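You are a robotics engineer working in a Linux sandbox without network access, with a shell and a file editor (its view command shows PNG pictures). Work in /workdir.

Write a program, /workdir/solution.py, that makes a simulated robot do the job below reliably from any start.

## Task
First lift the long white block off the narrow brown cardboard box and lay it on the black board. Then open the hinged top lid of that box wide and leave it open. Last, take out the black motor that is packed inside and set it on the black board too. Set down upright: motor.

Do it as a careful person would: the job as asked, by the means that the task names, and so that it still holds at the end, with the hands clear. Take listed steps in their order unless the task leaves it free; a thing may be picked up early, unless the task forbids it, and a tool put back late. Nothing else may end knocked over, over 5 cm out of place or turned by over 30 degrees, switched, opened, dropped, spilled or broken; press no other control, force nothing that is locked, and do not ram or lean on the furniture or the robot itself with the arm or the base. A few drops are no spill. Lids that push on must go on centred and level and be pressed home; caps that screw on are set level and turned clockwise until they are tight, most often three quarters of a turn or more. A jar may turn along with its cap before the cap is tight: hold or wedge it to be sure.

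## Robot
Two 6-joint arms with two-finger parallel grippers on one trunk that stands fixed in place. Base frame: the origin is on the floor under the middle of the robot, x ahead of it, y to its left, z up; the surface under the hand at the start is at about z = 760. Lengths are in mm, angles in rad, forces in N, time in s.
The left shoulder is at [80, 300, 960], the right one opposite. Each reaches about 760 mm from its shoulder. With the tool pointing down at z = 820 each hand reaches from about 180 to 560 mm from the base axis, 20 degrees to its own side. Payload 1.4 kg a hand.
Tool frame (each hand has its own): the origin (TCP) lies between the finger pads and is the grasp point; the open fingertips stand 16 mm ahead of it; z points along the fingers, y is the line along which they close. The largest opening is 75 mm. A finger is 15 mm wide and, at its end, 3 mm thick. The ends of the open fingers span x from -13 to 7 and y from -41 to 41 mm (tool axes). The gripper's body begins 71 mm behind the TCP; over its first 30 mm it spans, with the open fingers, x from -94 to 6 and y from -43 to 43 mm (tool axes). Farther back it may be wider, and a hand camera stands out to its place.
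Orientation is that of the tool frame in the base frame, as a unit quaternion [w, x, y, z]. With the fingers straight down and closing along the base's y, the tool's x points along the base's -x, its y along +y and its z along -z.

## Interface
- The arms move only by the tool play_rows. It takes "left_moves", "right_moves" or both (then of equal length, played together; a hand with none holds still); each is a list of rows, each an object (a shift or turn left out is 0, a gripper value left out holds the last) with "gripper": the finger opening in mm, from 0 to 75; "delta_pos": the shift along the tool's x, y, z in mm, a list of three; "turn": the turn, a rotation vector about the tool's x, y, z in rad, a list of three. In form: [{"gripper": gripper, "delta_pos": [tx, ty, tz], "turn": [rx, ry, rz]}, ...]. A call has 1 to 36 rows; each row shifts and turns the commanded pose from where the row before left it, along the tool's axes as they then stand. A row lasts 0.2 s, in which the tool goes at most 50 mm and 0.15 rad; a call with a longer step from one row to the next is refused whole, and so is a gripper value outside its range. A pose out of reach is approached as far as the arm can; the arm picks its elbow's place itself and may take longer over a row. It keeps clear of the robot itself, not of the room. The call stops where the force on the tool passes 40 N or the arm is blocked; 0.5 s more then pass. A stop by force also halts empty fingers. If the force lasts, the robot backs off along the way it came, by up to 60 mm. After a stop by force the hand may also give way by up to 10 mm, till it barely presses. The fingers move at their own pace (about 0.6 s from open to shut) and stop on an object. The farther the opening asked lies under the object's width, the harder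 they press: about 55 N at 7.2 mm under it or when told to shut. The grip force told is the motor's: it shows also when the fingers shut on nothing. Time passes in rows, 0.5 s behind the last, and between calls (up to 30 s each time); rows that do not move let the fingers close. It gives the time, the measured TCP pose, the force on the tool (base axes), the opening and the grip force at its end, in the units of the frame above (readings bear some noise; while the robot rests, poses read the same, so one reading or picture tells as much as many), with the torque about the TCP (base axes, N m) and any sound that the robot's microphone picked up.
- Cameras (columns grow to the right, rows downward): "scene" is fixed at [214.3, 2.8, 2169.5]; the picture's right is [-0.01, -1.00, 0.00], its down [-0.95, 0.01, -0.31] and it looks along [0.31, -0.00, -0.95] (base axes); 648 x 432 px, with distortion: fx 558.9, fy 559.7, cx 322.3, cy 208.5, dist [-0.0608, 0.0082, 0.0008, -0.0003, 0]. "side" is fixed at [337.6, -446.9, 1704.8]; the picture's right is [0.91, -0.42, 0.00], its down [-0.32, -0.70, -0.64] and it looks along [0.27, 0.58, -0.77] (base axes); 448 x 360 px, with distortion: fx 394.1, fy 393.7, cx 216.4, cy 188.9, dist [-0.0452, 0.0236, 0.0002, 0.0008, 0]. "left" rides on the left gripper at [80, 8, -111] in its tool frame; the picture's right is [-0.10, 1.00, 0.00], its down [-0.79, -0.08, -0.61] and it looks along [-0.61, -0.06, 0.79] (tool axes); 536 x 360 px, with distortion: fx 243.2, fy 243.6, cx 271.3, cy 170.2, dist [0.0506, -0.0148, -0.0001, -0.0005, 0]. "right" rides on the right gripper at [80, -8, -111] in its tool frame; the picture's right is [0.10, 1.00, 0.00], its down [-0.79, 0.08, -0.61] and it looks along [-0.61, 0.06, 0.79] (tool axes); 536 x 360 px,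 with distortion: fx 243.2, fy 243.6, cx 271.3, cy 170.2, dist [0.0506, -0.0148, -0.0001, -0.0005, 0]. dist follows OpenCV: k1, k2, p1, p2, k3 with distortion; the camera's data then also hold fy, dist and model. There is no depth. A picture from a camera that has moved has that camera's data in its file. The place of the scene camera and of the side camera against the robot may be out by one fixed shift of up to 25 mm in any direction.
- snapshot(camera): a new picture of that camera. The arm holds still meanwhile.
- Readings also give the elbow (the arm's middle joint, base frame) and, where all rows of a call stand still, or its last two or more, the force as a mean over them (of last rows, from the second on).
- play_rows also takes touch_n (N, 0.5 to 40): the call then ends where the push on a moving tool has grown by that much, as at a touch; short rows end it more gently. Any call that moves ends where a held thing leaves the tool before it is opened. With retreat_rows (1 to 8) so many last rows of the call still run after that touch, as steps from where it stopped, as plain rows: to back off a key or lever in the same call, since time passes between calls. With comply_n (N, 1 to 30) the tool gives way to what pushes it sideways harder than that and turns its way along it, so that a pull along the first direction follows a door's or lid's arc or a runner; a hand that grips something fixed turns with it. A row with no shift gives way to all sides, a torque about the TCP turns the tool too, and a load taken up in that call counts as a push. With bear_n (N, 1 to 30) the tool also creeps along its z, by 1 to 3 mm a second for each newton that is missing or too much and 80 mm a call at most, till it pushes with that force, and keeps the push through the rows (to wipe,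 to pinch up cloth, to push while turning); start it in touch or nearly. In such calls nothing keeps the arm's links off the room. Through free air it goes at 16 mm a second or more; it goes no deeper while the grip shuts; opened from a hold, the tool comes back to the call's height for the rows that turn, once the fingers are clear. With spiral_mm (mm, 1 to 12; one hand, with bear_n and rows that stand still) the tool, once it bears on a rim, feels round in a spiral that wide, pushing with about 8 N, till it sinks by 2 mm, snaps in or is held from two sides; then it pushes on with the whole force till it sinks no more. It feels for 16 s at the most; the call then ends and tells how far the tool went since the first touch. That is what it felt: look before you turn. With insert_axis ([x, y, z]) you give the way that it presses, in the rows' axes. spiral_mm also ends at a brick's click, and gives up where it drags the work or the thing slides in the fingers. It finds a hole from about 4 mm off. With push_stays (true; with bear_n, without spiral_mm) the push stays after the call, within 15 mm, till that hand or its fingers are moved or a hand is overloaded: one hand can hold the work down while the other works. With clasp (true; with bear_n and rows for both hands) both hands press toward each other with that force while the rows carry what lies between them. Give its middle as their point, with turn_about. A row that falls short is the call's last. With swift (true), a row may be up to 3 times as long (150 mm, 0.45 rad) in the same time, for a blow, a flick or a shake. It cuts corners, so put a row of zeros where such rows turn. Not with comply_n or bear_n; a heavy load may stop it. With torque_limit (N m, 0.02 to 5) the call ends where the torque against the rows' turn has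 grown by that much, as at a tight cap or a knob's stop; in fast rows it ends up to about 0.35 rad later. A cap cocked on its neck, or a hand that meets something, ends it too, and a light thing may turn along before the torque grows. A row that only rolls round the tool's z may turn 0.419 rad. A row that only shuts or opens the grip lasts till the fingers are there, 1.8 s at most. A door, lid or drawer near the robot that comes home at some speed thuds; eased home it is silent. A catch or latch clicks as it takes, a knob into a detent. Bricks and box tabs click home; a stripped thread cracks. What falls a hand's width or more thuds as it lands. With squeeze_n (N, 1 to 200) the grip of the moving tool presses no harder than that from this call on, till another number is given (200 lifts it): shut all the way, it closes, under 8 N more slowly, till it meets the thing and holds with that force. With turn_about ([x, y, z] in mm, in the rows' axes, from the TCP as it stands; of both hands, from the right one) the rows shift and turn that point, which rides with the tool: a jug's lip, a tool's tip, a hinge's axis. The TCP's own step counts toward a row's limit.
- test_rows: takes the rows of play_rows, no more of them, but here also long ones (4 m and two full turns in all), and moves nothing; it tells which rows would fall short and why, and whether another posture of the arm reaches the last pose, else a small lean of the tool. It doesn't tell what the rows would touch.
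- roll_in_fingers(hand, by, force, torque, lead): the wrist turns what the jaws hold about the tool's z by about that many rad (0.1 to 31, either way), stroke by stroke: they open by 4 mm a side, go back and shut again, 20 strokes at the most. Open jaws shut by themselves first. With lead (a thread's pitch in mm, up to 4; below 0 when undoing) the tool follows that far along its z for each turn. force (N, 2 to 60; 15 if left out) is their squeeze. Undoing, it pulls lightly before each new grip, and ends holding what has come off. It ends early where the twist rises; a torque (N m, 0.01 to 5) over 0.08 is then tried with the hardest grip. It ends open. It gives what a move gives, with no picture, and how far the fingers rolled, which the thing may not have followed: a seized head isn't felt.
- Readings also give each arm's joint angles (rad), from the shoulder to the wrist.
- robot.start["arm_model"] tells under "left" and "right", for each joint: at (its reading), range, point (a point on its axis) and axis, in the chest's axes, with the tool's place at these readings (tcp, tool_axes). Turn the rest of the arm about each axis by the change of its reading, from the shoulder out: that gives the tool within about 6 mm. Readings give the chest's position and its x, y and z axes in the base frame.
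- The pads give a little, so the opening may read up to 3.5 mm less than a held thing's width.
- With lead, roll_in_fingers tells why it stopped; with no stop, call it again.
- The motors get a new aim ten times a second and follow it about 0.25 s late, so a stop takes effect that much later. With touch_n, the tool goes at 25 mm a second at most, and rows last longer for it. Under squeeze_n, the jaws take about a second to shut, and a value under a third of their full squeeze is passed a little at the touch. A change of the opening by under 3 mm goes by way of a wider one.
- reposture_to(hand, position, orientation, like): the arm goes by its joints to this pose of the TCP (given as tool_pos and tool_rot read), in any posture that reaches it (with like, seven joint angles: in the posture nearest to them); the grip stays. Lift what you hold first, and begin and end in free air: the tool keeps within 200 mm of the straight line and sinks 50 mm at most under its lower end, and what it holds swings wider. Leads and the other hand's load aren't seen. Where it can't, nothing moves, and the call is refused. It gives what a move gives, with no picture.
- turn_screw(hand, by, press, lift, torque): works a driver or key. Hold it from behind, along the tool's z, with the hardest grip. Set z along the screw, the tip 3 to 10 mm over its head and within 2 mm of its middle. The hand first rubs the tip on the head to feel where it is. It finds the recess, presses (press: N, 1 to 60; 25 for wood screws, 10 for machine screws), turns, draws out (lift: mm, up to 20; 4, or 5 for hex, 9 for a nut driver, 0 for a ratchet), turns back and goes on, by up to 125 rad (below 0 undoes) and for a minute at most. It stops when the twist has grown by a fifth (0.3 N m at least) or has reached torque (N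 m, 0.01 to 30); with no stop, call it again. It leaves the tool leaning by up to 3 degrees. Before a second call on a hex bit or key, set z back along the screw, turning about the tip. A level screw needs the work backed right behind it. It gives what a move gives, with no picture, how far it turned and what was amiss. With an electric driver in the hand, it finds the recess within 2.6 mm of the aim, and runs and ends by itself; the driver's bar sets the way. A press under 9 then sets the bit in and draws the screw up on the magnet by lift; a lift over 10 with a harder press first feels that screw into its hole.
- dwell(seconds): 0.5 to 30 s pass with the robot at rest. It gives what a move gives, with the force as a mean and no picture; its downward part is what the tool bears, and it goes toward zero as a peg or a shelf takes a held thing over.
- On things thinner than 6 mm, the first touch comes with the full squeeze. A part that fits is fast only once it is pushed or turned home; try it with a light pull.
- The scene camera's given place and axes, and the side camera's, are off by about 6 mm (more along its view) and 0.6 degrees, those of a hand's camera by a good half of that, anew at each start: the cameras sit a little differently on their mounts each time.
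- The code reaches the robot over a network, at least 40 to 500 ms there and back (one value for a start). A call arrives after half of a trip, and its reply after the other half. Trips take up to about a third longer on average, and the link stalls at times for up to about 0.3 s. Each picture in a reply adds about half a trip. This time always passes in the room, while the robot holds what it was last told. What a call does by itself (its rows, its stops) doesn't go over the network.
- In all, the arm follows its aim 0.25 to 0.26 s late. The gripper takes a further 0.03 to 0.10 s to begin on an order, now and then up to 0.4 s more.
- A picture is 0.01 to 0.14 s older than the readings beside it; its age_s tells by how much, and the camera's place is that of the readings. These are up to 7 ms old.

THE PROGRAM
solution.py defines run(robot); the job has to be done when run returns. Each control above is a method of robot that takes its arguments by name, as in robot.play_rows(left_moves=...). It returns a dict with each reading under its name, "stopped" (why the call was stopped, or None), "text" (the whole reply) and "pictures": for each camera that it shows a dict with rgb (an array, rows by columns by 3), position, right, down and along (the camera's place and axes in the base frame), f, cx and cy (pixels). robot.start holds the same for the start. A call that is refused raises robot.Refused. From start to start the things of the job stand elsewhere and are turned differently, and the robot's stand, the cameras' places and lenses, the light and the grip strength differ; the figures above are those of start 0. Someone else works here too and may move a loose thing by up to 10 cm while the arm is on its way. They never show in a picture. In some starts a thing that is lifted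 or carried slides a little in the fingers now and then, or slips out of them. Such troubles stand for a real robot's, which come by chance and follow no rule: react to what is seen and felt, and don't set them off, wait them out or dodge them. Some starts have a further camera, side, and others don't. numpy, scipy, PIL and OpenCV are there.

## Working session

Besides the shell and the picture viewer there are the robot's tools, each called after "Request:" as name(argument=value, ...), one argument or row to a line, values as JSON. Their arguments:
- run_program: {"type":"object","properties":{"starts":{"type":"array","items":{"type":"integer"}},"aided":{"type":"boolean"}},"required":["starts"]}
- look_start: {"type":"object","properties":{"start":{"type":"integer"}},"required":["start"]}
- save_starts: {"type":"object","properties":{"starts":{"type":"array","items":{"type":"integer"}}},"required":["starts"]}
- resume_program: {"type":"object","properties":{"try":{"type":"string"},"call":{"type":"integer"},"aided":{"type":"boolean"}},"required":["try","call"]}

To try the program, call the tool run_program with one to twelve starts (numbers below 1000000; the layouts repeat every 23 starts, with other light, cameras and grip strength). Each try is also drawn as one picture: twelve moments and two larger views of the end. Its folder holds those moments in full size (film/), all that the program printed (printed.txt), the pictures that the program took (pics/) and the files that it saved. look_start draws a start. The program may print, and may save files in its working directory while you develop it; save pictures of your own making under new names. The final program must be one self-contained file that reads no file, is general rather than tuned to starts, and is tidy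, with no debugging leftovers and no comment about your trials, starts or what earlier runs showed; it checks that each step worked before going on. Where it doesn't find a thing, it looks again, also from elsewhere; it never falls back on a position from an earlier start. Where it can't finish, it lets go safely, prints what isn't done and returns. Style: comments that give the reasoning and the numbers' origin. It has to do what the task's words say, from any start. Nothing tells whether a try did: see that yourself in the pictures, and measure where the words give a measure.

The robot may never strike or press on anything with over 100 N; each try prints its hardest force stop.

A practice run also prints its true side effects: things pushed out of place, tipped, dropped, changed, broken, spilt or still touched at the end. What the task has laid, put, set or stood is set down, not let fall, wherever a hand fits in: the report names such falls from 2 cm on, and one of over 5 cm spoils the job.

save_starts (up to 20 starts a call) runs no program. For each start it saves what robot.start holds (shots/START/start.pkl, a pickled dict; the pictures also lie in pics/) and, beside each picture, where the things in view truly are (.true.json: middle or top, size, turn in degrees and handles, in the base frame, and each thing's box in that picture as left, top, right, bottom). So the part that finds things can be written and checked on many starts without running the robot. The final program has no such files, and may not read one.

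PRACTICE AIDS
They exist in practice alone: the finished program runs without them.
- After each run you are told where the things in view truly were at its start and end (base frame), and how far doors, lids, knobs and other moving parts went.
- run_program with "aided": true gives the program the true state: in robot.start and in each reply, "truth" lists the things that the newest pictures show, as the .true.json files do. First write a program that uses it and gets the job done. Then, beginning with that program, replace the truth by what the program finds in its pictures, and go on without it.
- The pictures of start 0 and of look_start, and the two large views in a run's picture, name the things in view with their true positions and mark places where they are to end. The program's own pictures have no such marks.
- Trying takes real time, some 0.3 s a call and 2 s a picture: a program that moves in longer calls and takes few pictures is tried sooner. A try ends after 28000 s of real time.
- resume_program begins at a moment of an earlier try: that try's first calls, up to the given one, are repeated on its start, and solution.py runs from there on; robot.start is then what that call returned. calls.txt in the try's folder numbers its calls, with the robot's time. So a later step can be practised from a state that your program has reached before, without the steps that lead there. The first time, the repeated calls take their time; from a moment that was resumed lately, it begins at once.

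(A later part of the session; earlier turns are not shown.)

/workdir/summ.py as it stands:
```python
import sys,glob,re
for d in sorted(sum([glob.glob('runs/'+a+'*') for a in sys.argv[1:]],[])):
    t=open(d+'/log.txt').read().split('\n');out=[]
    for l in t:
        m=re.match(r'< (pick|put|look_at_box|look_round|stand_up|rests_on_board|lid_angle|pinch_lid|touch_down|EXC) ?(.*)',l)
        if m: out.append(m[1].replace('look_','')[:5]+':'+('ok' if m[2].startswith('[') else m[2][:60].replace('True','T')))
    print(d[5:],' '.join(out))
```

```bash
cd /workdir && sed -n 1,420p p3_job.py
```

```text
# ---------------------------------------------------------------------------- the job

# A thing in one of the ways it can rest. holds: where the fingertips may go, in its own frame, the
# best first. ready: the opening on the way there. widths: what the opening may read when it is
# held (the pads give by up to 3.5 mm).
Thing = namedtuple('Thing', 'name outline size holds ready widths squeeze')
# The block is soft foam: 12 N dent it by about 3 mm, 30 N would halve its width. Held in the
# middle it hangs level; the other holds serve where that is out of reach or too near the box.
# They lie below its foot, so that the fingers sink until they touch what it lies on.
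FLAT_BLOCK = Thing('block', BLOCK_FLAT, BLOCK, [(x, 0, -3) for x in (0, -15, -30, -45)],
                   44, (5, 28), 12)
TIPPED_BLOCK = FLAT_BLOCK._replace(outline=BLOCK_ON_EDGE, size=BLOCK_TIPPED)
# The fingers are too thick to pass between the motor's body and the walls, so they take its 5 mm
# shaft, as low as the boss allows.
STANDING_MOTOR = Thing('motor', MOTOR_TOP, (*MOTOR[:2], MOTOR[2] + SHAFT),
                       [(0, 0, MOTOR[2] + BOSS + 1.5)], 14, (2, 7), 200)
WAYS = {'block': (FLAT_BLOCK, TIPPED_BLOCK), 'motor': (STANDING_MOTOR,)}

# Spreads of a fit (x, y, z, yaw, tilt). From pose to pose the readings' error changes by about
# STEADY; somebody may also have moved the thing by 100 mm.
STEADY = (5, 5, 4, 1.5, 1.2)
MOVED = (115, 115, 4, 40, 1.2)
OVER_ALL = TABLE + BOX[2] + 60  # a height at which the hand may go anywhere

PINCH = 177                     # radius from the hinge at which the lid is pinched
AJAR = 28                       # the pinch holds to about 40 degrees
LID_WIDE = 125                  # its stop is at 150


class Job:
    def __init__(self, robot):
        self.robot, self.arm = robot, Arm(robot)
        self.box = self.board = None
        self.lid = 0
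        self.taken = np.zeros((0, 3))   # what lies on the board, in the board's frame
        self.held = None                # the thing in the fingers,
        self.hold = self.lean = None    # the tip's place in its frame and the hand's lean
        self.placed = {}                # thing and pose, by name, of what has been set down

    # ------------------------------------------------------------------------ getting about

    def bearing(self, point):
        x, y, _ = point - self.arm.shoulder
        return np.degrees(np.arctan2(y, x))

    def drawn_in(self, tip, axes):
        """The nearest point toward the robot that the arm reaches."""
        for back in range(0, 360, 12):
            if self.arm.reaches(tip - [back, 0, 0], axes):
                return tip - [back, 0, 0]
        raise Unfinished('a place is out of reach')

    def travel(self, tip, axes, opening=None):
        """Take the empty hand there over the top of everything on the table."""
        arm, stops = self.arm, []
        if arm.tip[2] < OVER_ALL - 15:
            stops.append((np.r_[arm.tip[:2], OVER_ALL], arm.axes, 30, None))
        if tip[2] < OVER_ALL - 15 and np.linalg.norm((tip - arm.tip)[:2]) > 40:
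            stops.append((np.r_[tip[:2], OVER_ALL], axes, 40, opening))
        for place, frame, *rest in stops + [(tip, axes, 40, opening)]:
            if not arm.move(self.drawn_in(place, frame), frame, *rest):
                raise Unfinished('the arm was stopped on its way')

    def withdraw(self):
        """Set down whatever is still held, right where it is, and take the hand away."""
        if self.held and self.holds():
            self.arm.creep(self.box[2])
        self.let_go(max(self.arm.opening + 10, 14))
        self.travel(self.arm.shoulder + [300, 0, 30], attitude(0, 10), WIDE)

    # ------------------------------------------------------------------------ box and board

    def fixed_views(self):
        for camera in ('scene', 'side'):
            if camera in self.robot.start['pictures']:
                picture = self.robot.snapshot(camera=camera)['pictures'][camera]
                yield View(picture, np.array(picture['position']), camera_axes(picture))

    def find_box_and_board(self):
        """Both from one fixed camera, so that they share its error of up to 25 mm."""
        for _ in range(3):
            for view in self.fixed_views():
                # The spreads cover what the left arm can reach.
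                box = locate(view, SHUT_BOX, [540, 200, TABLE, 0], (200, 250, 0.1, 90, 0.01), True)
                board = locate(view, BOARD_TOP, [500, 0, TABLE, 0], (200, 300, 0.1, 90, 0.01), True)
                # The box's shaded sides are lost against the table, so less is asked of it.
                if box.share() > 0.4 and board.share() > SURE:
                    self.box, self.board, self.taken = box.pose, board.pose, self.taken[:0]
                    view.hide(at(self.box, corners(BOX)))
                    self.note_taken(view)
                    return
            # The arm may be in the way: swing it outward.
            self.travel(self.arm.shoulder + turn('z', 35) @ (self.arm.tip - self.arm.shoulder),
                        turn('z', 35) @ self.arm.axes)
        raise Unfinished('the box and the board were not found')

    def calibrate(self):
        """Find the hand camera's mount, with the fingers held up against wall and ceiling."""
        arm = self.arm
        for heading, lean in ((30, 88), (55, 85), (0, 88), (15, 100)):
            # In front of the shoulder, high enough for the camera, which now hangs below the hand.
            tip = arm.shoulder + turn('z', heading) @ [430, 0, 160]
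            self.travel(tip, attitude(heading, lean), 0)
            if arm.find_mount():
                return
        raise Unfinished('the hand camera does not see its own fingers')

    def face_box(self, back=0):
        """From here the hand camera sees the whole box below the open fingers."""
        tip = at(self.box, [-115 - back, 0, 235 + back / 2])
        self.travel(tip, attitude(self.box[3], 16), WIDE)

    def align_with_box(self):
        """Tie the fixed camera's findings to the arm's readings, and measure the hand's twist."""
        arm = self.arm
        for back in (0, 50):
            self.face_box(back)
            # The fixed camera is out by up to 25 mm and the hand by up to 6 degrees.
            fit = locate(arm.view(), SHUT_BOX, self.box, (50, 50, 12, 10, 7), True)
            if fit.share() > CERTAIN:
                break
        else:
            return False
        if fit.found[SHUT_BOX.slit].mean() < 0.5:
            return False
        # The box stands level and the fixed camera has its yaw to a degree, so whatever else the
        # fit shows is the hand's doing.
        arm.straighten(-np.r_[fit.tilt, 0])
        error = self.box[3] - fit.pose[3]
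        arm.straighten(error * UP)
        shift = np.r_[arm.tcp + turn('z', error) @ (fit.pose[:3] - arm.tcp) - self.box[:3], 0]
        self.box, self.board = self.box + shift, self.board + shift
        return True

    def survey(self):
        # The idle right hand starts beside the board, where the left one needs room.
        step = np.array([-10, -35, 20]) @ tool_axes(self.robot.start['right_tool_rot'])
        self.robot.play_rows(right_moves=[{'delta_pos': step.tolist()}] * 6)
        self.find_box_and_board()
        self.calibrate()
        for _ in range(3):
            if self.align_with_box():
                return
            self.travel(self.arm.shoulder + [330, 60, 60], attitude(10, 10))
            self.find_box_and_board()
        raise Unfinished("the hand camera did not find the box, with the lid's free end near")

    def see_box(self, view, anywhere=False):
        """Bring the box's pose and the hand's twist up to date. False if it isn't there."""
        outline = OPEN_BOX if self.lid else SHUT_BOX
        if 0 < self.lid < 90:
            # A lid that is ajar covers the far half of the rims.
            view.hide(at(self.box, cuboid((-15, BOX[0] / 2), (-45, 45), [BOX[2]])))
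        fit = (track(view, outline, self.box, STEADY, MOVED) if anywhere
               else locate(view, outline, self.box, STEADY))
        # From beside the box a shaded side wall shows, and the fit may take its top for its foot.
        # That gives a rough place but a false tilt.
        ahead = abs(within(fit.pose, view.place)[1]) < BOX[1] / 2
        if fit.share() < SURE or (ahead and np.abs(fit.tilt).max() > 4):
            return False
        self.box = fit.pose
        if ahead:
            view.straighten(-np.r_[fit.tilt, 0])
            self.arm.straighten(-np.r_[fit.tilt, 0])
        if self.lid > 90:
            view.hide(at(self.box, corners((0, *BOX[1:])) - [BOX[0] / 2 - CARD, 0, 0]))
        return True

    def view_of_box(self):
        """Stand before the box, wherever it is by now, and return the view."""
        for back in (0, 0, 60, 0, 120, 0, 0):
            self.face_box(back)
            view, before = self.arm.view(), self.box
            if self.see_box(view, True) and not back and np.linalg.norm(self.box - before) < 15:
                return view
        raise Unfinished('the box was lost from sight')

    def note_taken(self, view):
        """All that may lie on the board is light; the board itself stays under 110."""
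        points = grid(np.subtract(BOARD, 24), 5) + BOARD[2] * UP
        pixels = view.pixel(at(self.board, points))
        light = view.shows(pixels) & (sample(view.rgb[..., 1], pixels) > 135)
        self.taken = np.vstack([self.taken, points[light]])

    def see_board(self, view):
        """Follow the board if it has been moved; the view must already leave out what is held."""
        view.hide(at(self.box, corners(BOX)))
        pose = np.r_[self.board[:2], self.box[2], self.board[3]]
        fit = track(view, BOARD_TOP, pose, (8, 8, 4, 2, 2), (115, 115, 6, 40, 3))
        if fit.share() < SURE:
            return False
        self.board = fit.pose
        self.note_taken(view)
        return True

    def on_board(self, points):
        return (np.abs(within(self.board, points)[..., :2]) < np.divide(BOARD[:2], 2)).all()

    def in_box(self, point):
        return (np.abs(within(self.box, point) - BOX[2] / 2 * UP) < np.add(BOX, [0, 0, -10]) / 2).all()

    def board_side(self):
        return np.sign(within(self.box, self.board[:3])[1])

    # ------------------------------------------------------------------------ finding things

    def spot(self, name, view, guesses, reach):
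        """The best match within reach (x, y) of the guessed feet, as (thing, pose), or None."""
        best, found = CERTAIN, None
        for guess, thing in product(guesses, WAYS[name]):
            fit = locate(view, thing.outline, np.r_[guess, 0], (*reach, 3, 90, 0.3), True)
            if fit.share() > best:
                # The block's two ends are alike; its x is taken to point away from the robot.
                bearing = self.bearing(fit.pose[:3])
                fit.pose[3] = bearing + wrap(fit.pose[3] - bearing, 180)
                best, found = fit.share(), (thing, fit.pose)
        return found

    def look_at_box(self, name):
        view = self.view_of_box()
        level = BOX[2] + CARD if name == 'block' else BOX_FLOOR
        found = self.spot(name, view, [at(self.box, level * UP)], (110, 60))
        if found is None and name == 'motor':
            # From farther forward the front wall hides less of the inside.
            self.travel(at(self.box, [-10, 0, 160]), attitude(self.box[3], 16), WIDE)
            view = self.arm.view()
            self.see_box(view)
            found = self.spot(name, view, [at(self.box, [-40, 0, level])], (50, 25))
        return found

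    def look_round(self, name, near=()):
        """Look over these places, then over the board and the table all round the box."""
        side = self.board_side()
        tour = at(self.box, [(-40, 130 * side, 0), (-40, 290 * side, 0), (-200, 0, 0),
                             (-40, -130 * side, 0)])
        for back, place in [*product((45, 110), near), *product((45, 110), tour)]:
            heading = self.bearing(place) / 2
            tip = np.r_[place[:2], self.box[2] + 130] + turn('z', heading) @ [-back, 0, back]
            self.travel(tip, attitude(heading, 14), WIDE)
            view = self.arm.view()
            self.see_board(view)
            for other, (thing, pose) in self.placed.items():
                if other != name:
                    view.hide(at(pose, corners(thing.size)))
            length, width, height = WAYS[name][0].size
            seeds = [*near, *white_patches(view, self.box[2] + BOARD[2] + height, length * width)]
            feet = [np.r_[seed[:2], self.box[2] + BOARD[2] * self.on_board(seed)] for seed in seeds]
            found = self.spot(name, view, feet, (40, 40))
            if found:
                return found
        return None

    def follow(self, thing, pose):
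        """Look at the thing again from where the hand is now. None if it is no longer there."""
        view, local = self.arm.view(), within(self.box, pose[:3])
        # In the box the front wall may hide the motor; then it is where the box says.
        boxed = self.in_box(pose[:3] + 10 * UP) and self.see_box(view)
        pose = np.r_[at(self.box, local), pose[3]]
        fit = locate(view, thing.outline, pose, (6, 6, 3, 4, 0.3))
        if fit.share() > SURE and np.linalg.norm((fit.pose - pose)[:3]) < 18:
            return fit.pose
        return pose if boxed else None

    # ------------------------------------------------------------------------ picking up

    def clearance(self, tip, axes, parts):
        """How far the hand's parts keep from the walls. Each stays wholly on one side of them."""
        inside, gaps = self.in_box(tip), []
        for points in parts:
            local = within(self.box, tip + points @ axes.T)
            out = np.maximum(np.abs(local[:, 0]) - BOX[0] / 2, np.abs(local[:, 1]) - BOX[1] / 2)
            sides = (out, -out - CARD) if inside else (out,)
            gaps.append(max(np.maximum(apart, local[:, 2] - BOX[2]).min() for apart in sides))
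        return min(gaps)

    def plan_grip(self, thing, pose):
        """The least awkward grip in reach and clear of the box: (hold, axes, opening).

        Far places are reached only with the fingers leaning forward; beyond 44 degrees the camera
        would come within 40 mm of the fingertips' level. Fingers that close askew turn the light
        block into line. A roll to the side lets the hand work next to a wall.
        """
        along = pose[3] if thing.name == 'block' else self.box[3]
        on_lid_top = pose[2] > self.box[2] + BOX[2] - 15
        grips = []
        for skew in (0, -15, 15, -30, 30, -45, 45):
            opening = thing.ready + abs(skew) / 2
            parts = hand_points(opening)
            # The fingers lean, so the middle of their pads is over a point 4 mm ahead of the tips.
            holds = np.array(thing.holds) + turn('z', along + skew - pose[3]) @ [-4, 0, 0]
            for lean, roll in product(range(8, 45, 3), (0, -6, 6, -12, 12, -20, 20)):
                axes = attitude(along + skew, lean, roll)
                for rank, hold in enumerate(holds):
                    gap = 99 if on_lid_top else self.clearance(at(pose, hold), axes, parts)
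                    cost = 5 * rank + abs(skew) / 2 + abs(lean - 23) / 3 + abs(roll)
                    if gap > -3:
                        grips.append((cost + 3 * max(10 - gap, 0), hold, axes, opening))
        # Out of the box the motor must rise 135 mm, and up there the arm reaches less far. So the
        # lift may drift back, at a cost, but not to within 35 mm of the front wall.
        rises = [np.array([0, 0, 30])]
        if self.in_box(pose[:3] + 10 * UP):
            most = max(within(self.box, pose[:3])[0] + BOX[0] / 2 - 35, 0)
            rises = [np.array([-drift, 0, BOX[2] + 22]) for drift in np.linspace(0, most, 4)]
        plans = [(cost - rise[0] / 6, rise, *grip) for cost, *grip in grips for rise in rises]
        for _, rise, hold, axes, opening in sorted(plans, key=lambda plan: plan[0]):
            if all(self.arm.reaches(at(pose, hold) + shift, axes) for shift in (rise, 0)):
                return hold, axes, opening
        raise Unfinished(f'the {thing.name} lies where the hand cannot take it')

    def pick(self, thing, pose):
        """Close in on the thing, looking again after every move, and grip it."""
        arm = self.arm
        hold, axes, opening = self.plan_grip(thing, pose)
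        over = (thing.size[2] - hold[2] + 8) * UP       # the tips then are 8 mm over its top
        first = at(pose, hold) + over
        first[2] = max(first[2], self.box[2] + BOX[2]) + 35
        self.travel(first, axes, opening)
        pose = self.follow(thing, pose)
        if pose is None:
            return False
        for _ in range(6):
            if not arm.move(at(pose, hold) + over, axes, 12):
                return False
            pose = self.follow(thing, pose)
            if pose is None:
                return False
            miss = arm.tip - over - at(pose, hold)
            if np.hypot(*miss[:2]) < 2.5 and abs(miss[2]) < 6:
                break
        # The last stretch goes straight down.
        if not arm.move(at(pose, hold) + 9 * UP, axes, 8):
            return False
        arm.creep(pose[2] + hold[2])
        arm.grip(0, thing.squeeze)
        # Between flat pads the thing falls into line with them, whatever the skew and the roll.
        self.held, self.lean = thing, arm.lean
        self.hold = np.array([-np.hypot(*hold[:2]), 0, max(arm.tip[2] - pose[2], 0)])
        return self.holds()

    def holds(self):
        return self.held.widths[0] < self.arm.opening < self.held.widths[1]

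    # ------------------------------------------------------------------------ setting down

    def held_pose(self):
        return np.r_[self.arm.tip - turn('z', self.arm.heading) @ self.hold, self.arm.heading]

    def hand_at(self, pose):
        """Tip and axes of the hand when what it holds is at this pose."""
        return at(pose, self.hold), attitude(pose[3], self.lean)

    def room(self, places, heading):
        """How much room the held thing and the hand have at these places on the board."""
        # 60 mm take in the fingers, which open beside the block, and the motor's corners.
        size = max(self.held.size[0], 60), 60
        local = within(self.board, places[:, None] + grid(size, 12) @ turn('z', heading).T)
        room = (np.divide(BOARD[:2], 2) - np.abs(local[..., :2])).min((1, 2))
        if len(self.taken):
            apart = cKDTree(self.taken[:, :2]).query(local[..., :2], distance_upper_bound=80)[0]
            room = np.minimum(room, apart.min(1) + 10)
        # Hand and camera keep to the board's side of the box, so they can come straight down.
        tip, axes = self.hand_at(np.r_[0, 0, 0, heading])
        away = self.board_side() * turn('z', self.box[3])[:, 1]
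        nearest = ((tip + np.vstack(hand_points(self.held.ready)) @ axes.T) @ away).min()
        return np.minimum(room, (places - self.box[:3]) @ away + nearest - BOX[1] / 2)

    def choose_spot(self):
        """A pose on the board with room all round, and near the box, to keep the carry short."""
        places = at(self.board, grid(BOARD, 12) + BOARD[2] * UP)
        spots = []
        for swing in (-40, -20, 0, 20):
            room = self.room(places, self.box[3] + swing)
            score = np.minimum(room, 40) - 0.05 * np.linalg.norm(places - self.box[:3], axis=1)
            spots += [(s - 0.05 * abs(swing), np.r_[place, self.box[3] + swing])
                      for s, place in zip(score[room > 10], places[room > 10])]
        farthest = np.inf
        for _, spot in sorted(spots, key=lambda entry: -entry[0]):
            tip, axes = self.hand_at(spot)
            distance = np.hypot(*(tip - self.arm.shoulder)[:2])
            if distance < farthest:
                if self.arm.reaches(tip + 45 * UP, axes):
                    return spot
                farthest = distance - 5
        raise Unfinished(f'there is no room for the {self.held.name} on the board')

    def carry(self, tip, axes, pace=20):
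        """Go there with what is held, or as near as the arm reaches. False if it slipped out."""
        if self.arm.move(self.drawn_in(tip, axes), axes, pace):
            return self.holds()
        self.arm.grip(0, self.held.squeeze)
        if self.holds():
            raise Unfinished(f'the arm was stopped while it carried the {self.held.name}')
        return False

    def lift_clear(self, spot):
        """Lift the thing; from anywhere but beside the box, go on over its rim to the board."""
        tip, axes = self.arm.tip, self.arm.axes
        local = within(self.box, tip)
        beside = local[1] * self.board_side() > BOX[1] / 2
        high = self.box[2] + 25 + (BOARD[2] if beside else BOX[2])
        if self.in_box(tip):
            tip = at(self.box, local * [1, 0, 1])
        # The arm sags by some 25 mm under the motor; the next move makes up for that.
        for _ in range(3):
            if self.held_pose()[2] < high - 8:
                if not self.carry(np.r_[tip[:2], high + self.hold[2]], axes, 12):
                    return False
        if beside:
            return True
        across = [within(self.box, self.held_pose()[:3])[0], within(self.box, spot[:3])[1], 0]
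        return self.carry(*self.hand_at(np.r_[at(self.box, across)[:2], high, spot[3]]))

    def put(self):
        """Carry what is held to the board and set it down. False if it slipped out."""
        spot = self.choose_spot()
        if not self.lift_clear(spot):
            return False
        for _ in range(6):
            view = self.arm.view()
            view.hide(at(self.held_pose(), corners(self.held.size)), 14)
```

```bash
cd /workdir && sed -n 421,900p p3_job.py; cat dbg.py
```

```text
            self.see_board(view)
            if self.room(spot[None, :3], spot[3])[0] < 5:
                spot = self.choose_spot()
            miss = self.held_pose()[:3] - spot[:3]
            if np.hypot(*miss[:2]) < 8 and miss[2] < 45:
                break
            if not self.carry(*self.hand_at(spot + [0, 0, 30, 0])):
                return False
        if not (self.carry(*self.hand_at(spot + [0, 0, 12, 0]), 8) and self.touch_down(spot[2])):
            return False
        pose = self.held_pose()
        self.placed[self.held.name] = self.held, np.r_[pose[:2], spot[2], pose[3]]
        self.let_go(max(self.held.ready, 30))
        return True

    def touch_down(self, level):
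        """Lower until the hand no longer follows. False if the thing slipped out.

        The joints' friction hides a light touch from the force reading. But the arm is soft, about
        0.7 N/mm, so 3 mm steps press gently, and two of them without effect mean that it stands.
        Well above the expected level, where a sticking joint is the likelier cause, it takes four.
        """
        arm = self.arm
        heights = [arm.tip[2]]
        while self.holds():
            arm.move(arm.tip - 3 * UP)
            heights.append(arm.tip[2])
            steps = 2 if self.held_pose()[2] < level + 7 else 4
            if len(heights) > steps and heights[-1 - steps] - heights[-1] < 0.7 * steps:
                return self.holds()
        return False

    def let_go(self, opening):
        arm = self.arm
        arm.grip(min(opening, WIDE))
        self.held = None
        if arm.tip[2] < OVER_ALL - 35:
            arm.move(self.drawn_in(arm.tip + 35 * UP, arm.axes), pace=12)

    def rests_on_board(self, name):
        """Whether a thing that was set down is seen wholly on the board, the motor standing."""
        found = name in self.placed and self.look_round(name, [self.placed.pop(name)[1][:3]])
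        if found and self.on_board(at(found[1], corners(found[0].size))):
            self.placed[name] = found
        return name in self.placed

    def transfer(self, name):
        """Whatever slips out of the fingers is looked for, taken up again and properly set down."""
        for _ in range(7):
            if self.rests_on_board(name):
                return
            found = self.look_at_box(name) or self.look_round(name)
            if not found:
                raise Unfinished(f'the {name} was not found')
            if not (self.pick(*found) and self.put()):
                self.let_go(max(self.arm.opening, found[0].ready))
        raise Unfinished(f'the {name} could not be set on the board')

    # ------------------------------------------------------------------------ the lid

    def gape(self, view):
        """How far the lid is open, up to AJAR: the dark mouth ends at the flap's lower edge.

        Under 5 degrees the flap is still behind the front wall and the lid counts as shut.
        """
        for angle in range(7, AJAR):
            points = [on_lid(angle, LID_LENGTH, side, FLAP) for side in (-24, -12, 0, 12, 24)]
            if sample(view.rgb[..., 1], view.pixel(at(self.box, points))).min() > 115:
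                return angle if angle > 7 else 0
        return AJAR

    def lid_angle(self):
        """A lid that leans back is told by its two sides, whose spacing depends on the angle."""
        view = self.view_of_box()
        image, shares = card(view.rgb)[1], {}
        for angle in range(100, 155, 5):
            sides = Outline(card, [Edge(on_lid(angle, 40, s * BOX[1] / 2),
                                        on_lid(angle, LID_LENGTH, s * BOX[1] / 2), (0, s, 0), 30)
                                   for s in (1, -1)])
            pixels, normals, _ = project(view, sides, np.r_[self.box, 0, 0])
            gaps, contrast = find_edges(image, pixels, normals, sides.slit, 4)
            seen = view.shows(pixels).reshape(2, -1).all(0)
            clear = (contrast > 9).reshape(2, -1).all(0)
            agree = np.exp(-gaps.reshape(2, -1).sum(0) ** 2 / 2) * clear
            shares[angle] = agree[seen].sum() / max(seen.sum(), 8)
        best = max(shares, key=shares.get)
        gape = self.gape(view)
        return best if shares[best] > 0.4 and gape > 12 else gape

    def pinch_lid(self, depth):
        """Take the lid by its two side edges, with the tips depth mm under its top."""
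        arm = self.arm
        goal = on_lid(self.lid, PINCH) + (CARD / 2 - depth) * UP
        arm.move(at(self.box, goal + 28 * UP), attitude(self.box[3], 22))
        self.see_box(arm.view())
        for _ in range(3):
            # The open fingers pass the box by only 2 mm a side, so they are centred above it.
            for _ in range(6):
                arm.move(at(self.box, goal + 8 * UP), attitude(self.box[3], 22), 6)
                if not self.see_box(arm.view()):
                    return False
                miss = within(self.box, arm.tip) - goal
                if abs(miss[0]) < 5 and abs(miss[1]) < 1.2 and miss[2] > depth + 1:
                    break
            arm.creep(self.box[2] + goal[2])
            self.see_box(arm.view())
            if -2 < within(self.box, arm.tip)[2] - goal[2] < 1:
                break
        # So light a grip carries the lid, but slides over the walls rather than lift the box.
        arm.grip(0, 2.5)
        return abs(arm.opening - BOX[1]) < 5

    def raise_lid(self, depth):
        """The lid has no lip, so it is pinched and swung up until fingers fit under it.

        Returns by how much the next pinch should go deeper, should this one have failed.
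        """
        arm, deeper = self.arm, 1
        if self.pinch_lid(depth):
            axes, first = attitude(self.box[3], 22), self.lid
            for angle in (first + 12, AJAR):
                arm.move(at(self.box, on_lid(angle, PINCH)), axes, 8)
                if arm.opening < BOX[1] - 5:
                    break
                if not self.gape(arm.view()):
                    # The fingers have the walls too and are lifting the box: put it back.
                    arm.move(at(self.box, on_lid(first, PINCH)), axes, 5)
                    deeper = -0.7
                    break
        arm.grip(WIDE)
        arm.move(arm.tip + turn('z', self.box[3]) @ [-45, 0, 30], pace=15)
        return deeper

    def push_lid(self):
        """Swing the lid over from below with the shut fingers, held nearly level."""
        arm, yaw = self.arm, self.box[3]
        front = at(self.box, on_lid(17, BOX[0] + 35))
        arm.grip(0)
        arm.move(front + turn('z', yaw) @ [-20, 0, 50], attitude(yaw, 85), 40)
        # The lid rides about 5 degrees ahead of the tips and so ends just short of its stop. The
        # tips slide toward the hinge to stay in reach, and the fingers dip at the end to keep the
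        # camera, which hangs below them, 40 mm over the rim.
        for angle in (17, 19, 30, 45, 60, 75, 90, 105, 120, 130, 140):
            radius = np.interp(angle, (17, 19, 30, 105, 140), (BOX[0] + 35, 165, 165, 142, 112))
            axes = attitude(yaw, np.interp(angle, (90, 140), (85, 72)))
            while radius > 95 and not arm.reaches(at(self.box, on_lid(angle, radius)), axes):
                radius -= 5
            if not arm.move(self.drawn_in(at(self.box, on_lid(angle, radius)), axes), axes, 15):
                break
        arm.move(at(self.box, [20, 0, 240]), attitude(yaw, 60), 30, WIDE)

    def open_lid(self):
        depth = CARD + 0.3
        for _ in range(8):
            self.lid = self.lid_angle()
            if self.lid >= LID_WIDE:
                return
            if self.lid < AJAR - 5:
                depth = np.clip(depth + self.raise_lid(depth), 1, 4.5)
            else:
                self.push_lid()
            self.lid = AJAR     # until it is seen: the box's fit for this holds at any angle
        raise Unfinished('the lid could not be opened wide')


def run(robot):
    job = Job(robot)
    steps = [('the block on the board', lambda: job.transfer('block')),
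             ('the lid wide open', job.open_lid),
             ('the motor upright on the board', lambda: job.transfer('motor'))]
    done = set()
    try:
        job.survey()
        # Each step first looks whether it is done. Coming round again to the first two shows
        # whether they still hold at the end.
        for name, step in steps + steps[:2]:
            done.discard(name)
            step()
            done.add(name)
    except (Unfinished, robot.Refused) as reason:
        print(f'Not done: {", ".join(name for name, _ in steps if name not in done)} ({reason}).')
    try:
        job.withdraw()
    except (Unfinished, robot.Refused) as reason:
        print(f'The hand could not be taken away ({reason}).')


# ===== development only =====
import pickle,sys,traceback
np.set_printoptions(precision=1,suppress=True,linewidth=220)
_log=open('log.txt','w');_n=[0];_cur={}
def L(*a): print(*a,file=_log,flush=True)
def _tr(r):
    out=[]
    for t in r.get('truth',[]):
        n=t['name']
        if n=='cardboard box lid': out.append(f"lid {t['now']}")
        if n=='cardboard box': out.append(f"box {t['centre']} {t['yaw']} {t['tilt']}")
        if n=='black board': out.append(f"board {t['centre'][:2]} {t['yaw']}")
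        if 'motor' in n: out.append(f"motor {t['centre']} {t.get('yaw')} {t.get('tilt')}")
        if n=='white block': out.append(f"block {t['centre']} top {t.get('top_z')}")
    return ' | '.join(out).replace('.0','').replace(', ',',')
_play=Arm.play
def play(s,rows,**o):
    r=_play(s,rows,**o);a=s.axes
    L('   t%.0f'%s.reading['time'],sys._getframe(1).f_code.co_name.replace('<genexpr>','mv'),len(rows),'tip',s.tip,'aim',_cur.get('aim'),'lean %.0f'%np.degrees(np.arccos(-a[2,2])),'bend %.0f'%np.degrees(s.reading['left_joint angles'][3]-.244),'F',np.round(s.reading['left_ft_force']).astype(int),'op',s.opening,s.reading['stopped'] or '',s.reading['text'][s.reading['text'].find('sound'):][:80] if 'sound' in s.reading['text'] else '')
    _cur['aim']=None
    return r
Arm.play=play
_move=Arm.move
def move(s,tip,*a,**k): _cur['aim']=tip;return _move(s,tip,*a,**k)
Arm.move=move
_view=Arm.view
def view(s):
    rob=s.robot;got={}
    class P:
        def snapshot(_,**k): got['r']=rob.snapshot(**k);return got['r']
    s.robot=P();v=_view(s);s.robot=rob;_n[0]+=1;v.n=_n[0]
    pickle.dump(dict(picture=got['r']['pictures']['left'],place=v.place,axes=v.axes,pivot=v.pivot,clear=v.clear,truth=got['r'].get('truth'),tip=s.tip,tool=s.axes,box=_cur['job'].box,board=_cur['job'].board),open('view%03d.pkl'%v.n,'wb'))
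    L('  view',v.n,_tr(got['r']));return v
Arm.view=view
_locate=locate
def locate(view,outline,pose,spread,wide=False):
    f=_locate(view,outline,pose,spread,wide);name=[k for k,v in globals().items() if v is outline]
    L('     fit',name[:1],'W' if wide else '',f.pose,f.tilt,'%.2f'%f.share(),f.seen.sum())
    if not hasattr(view,'n'): _n[0]+=1;view.n=_n[0]
    if not hasattr(view,'im'): view.im=np.ascontiguousarray(np.abs(view.rgb[:,:,::-1]).astype(np.uint8))
    for q,a,g in zip(project(view,outline,np.r_[f.pose,f.tilt])[0],f.seen,f.found):
        if a: cv2.circle(view.im,tuple(np.int32(q*16)),14,(0,200,0) if g else (0,0,255),-1,cv2.LINE_AA,4)
    cv2.imwrite('ov%03d%s.jpg'%(view.n,'_left' if view.im.shape[1]==536 else ''),view.im)
    return f
def _wrap(name):
    fn=getattr(Job,name)
    def w(s,*a,**k):
        _cur['job']=s
        L('>',name,*[x.name if isinstance(x,Thing) else x for x in a if isinstance(x,(Thing,int,float,str))])
        try: r=fn(s,*a,**k)
        except Exception as e:
            L('< EXC',name,repr(e));raise
        if name=='plan_grip': ax=r[1];L('< plan_grip',r[0],'head %.0f lean %.0f roll %.0f'%tuple(np.degrees([np.arctan2(-ax[0,1],ax[1,1]),np.arctan2(-ax[2,0],-ax[2,2]),np.arcsin(ax[2,1])])),r[2])
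        elif isinstance(r,tuple): L('<',name,r[1],r[0].size)
        elif not isinstance(r,View): L('<',name,r)
        return r
    setattr(Job,name,w)
for _m in 'survey calibrate align_with_box look_at_box look_round plan_grip pick put choose_spot touch_down rests_on_board gape lid_angle pinch_lid raise_lid push_lid open_lid transfer withdraw stand_up'.split():
    if hasattr(Job,_m): _wrap(_m)
_grip=Arm.grip
def grip(s,opening,squeeze=200):
    j=_cur.get('job')
    if squeeze<5: L('PINCH at',within(j.box,s.tip)-[0,0,115])
    _grip(s,opening,squeeze)
Arm.grip=grip
```

```bash
cd /workdir; cat x2.py x3.py; ls runs | tail -20; python3 summ.py 022 | cut -c1-260 | head -150
```

```text
_touch=Job.touch_down
def tilted(job,level):
    if job.held.name!='motor' or _cur.get('tipped'): return _touch(job,level)
    _cur['tipped']=1;arm=job.arm;s=job.robot.start
    k=int(s['left_tool_pos'][0]*10+s['left_tool_pos'][1]*10+SHIFT)
    h,roll,dl=WAYS_DOWN[k%len(WAYS_DOWN)];print('tip over',h,roll,dl)
    p=arm.tip*[1,1,0]+[0,-15,level+75];_cur['p']=p
    arm.move(p,attitude(arm.heading+h,job.lean),10)
    arm.move(p,attitude(arm.heading,job.lean+dl,roll),10)
    arm.creep(level+(48 if roll else 52));arm.grip(30);arm.move(arm.tip+60*UP,pace=10)
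    return False
Job.touch_down=tilted
WAYS_DOWN=((0,-55,0),(0,0,50),(-45,-55,0),(-45,0,50),(0,55,0),(30,55,0),(-50,55,0));SHIFT=0
def run(robot):
    job=Job(robot);_cur['job']=job;arm=job.arm
    job.survey();job.transfer('block');job.open_lid();job.pick(*job.look_at_box('motor'));job.put();job.let_go(30);p=_cur['p']
    for back,h,lean in ((45,175,14),(110,240,14),(10,120,24),(0,85,24)):
        heading=job.bearing(p)/2
        job.travel(np.r_[p[:2],job.box[2]+h]+turn('z',heading)@[-back,0,0],attitude(heading,lean),WIDE if back>20 else 30)
        v=job.arm.view();job.see_board(v)
019_start47
019_start48
019_start49
019_start50
019_start51
020_start22
020_start40
020_start42
020_start43
020_start45
020_start50
021_start40
021_start44
021_start47
021_start50
022_start40
022_start44
022_start46
022_start50
sol_v1.py
022_start40 rests:False at_bo:ok pick:T touch:T put:T round:ok rests:T lid_a:0 pinch:T lid_a:0 pinch:T lid_a:28 lid_a:130 at_bo:ok pick:T put:False
022_start44 rests:False at_bo:ok pick:T touch:T put:T round:ok rests:T lid_a:0 pinch:T lid_a:28 lid_a:140 at_bo:ok pick:T put:False
022_start46 rests:False at_bo:ok pick:T touch:T put:T round:ok rests:T lid_a:0 pinch:T lid_a:0 pinch:T lid_a:28 lid_a:145 at_bo:ok pick:T put:False
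022_start50 rests:False at_bo:ok pick:T put:False rests:False at_bo:None round:ok pick:T touch:T put:T round:ok rests:T lid_a:0 pinch:T lid_a:28 lid_a:145 at_bo:ok pick:T put:False
```

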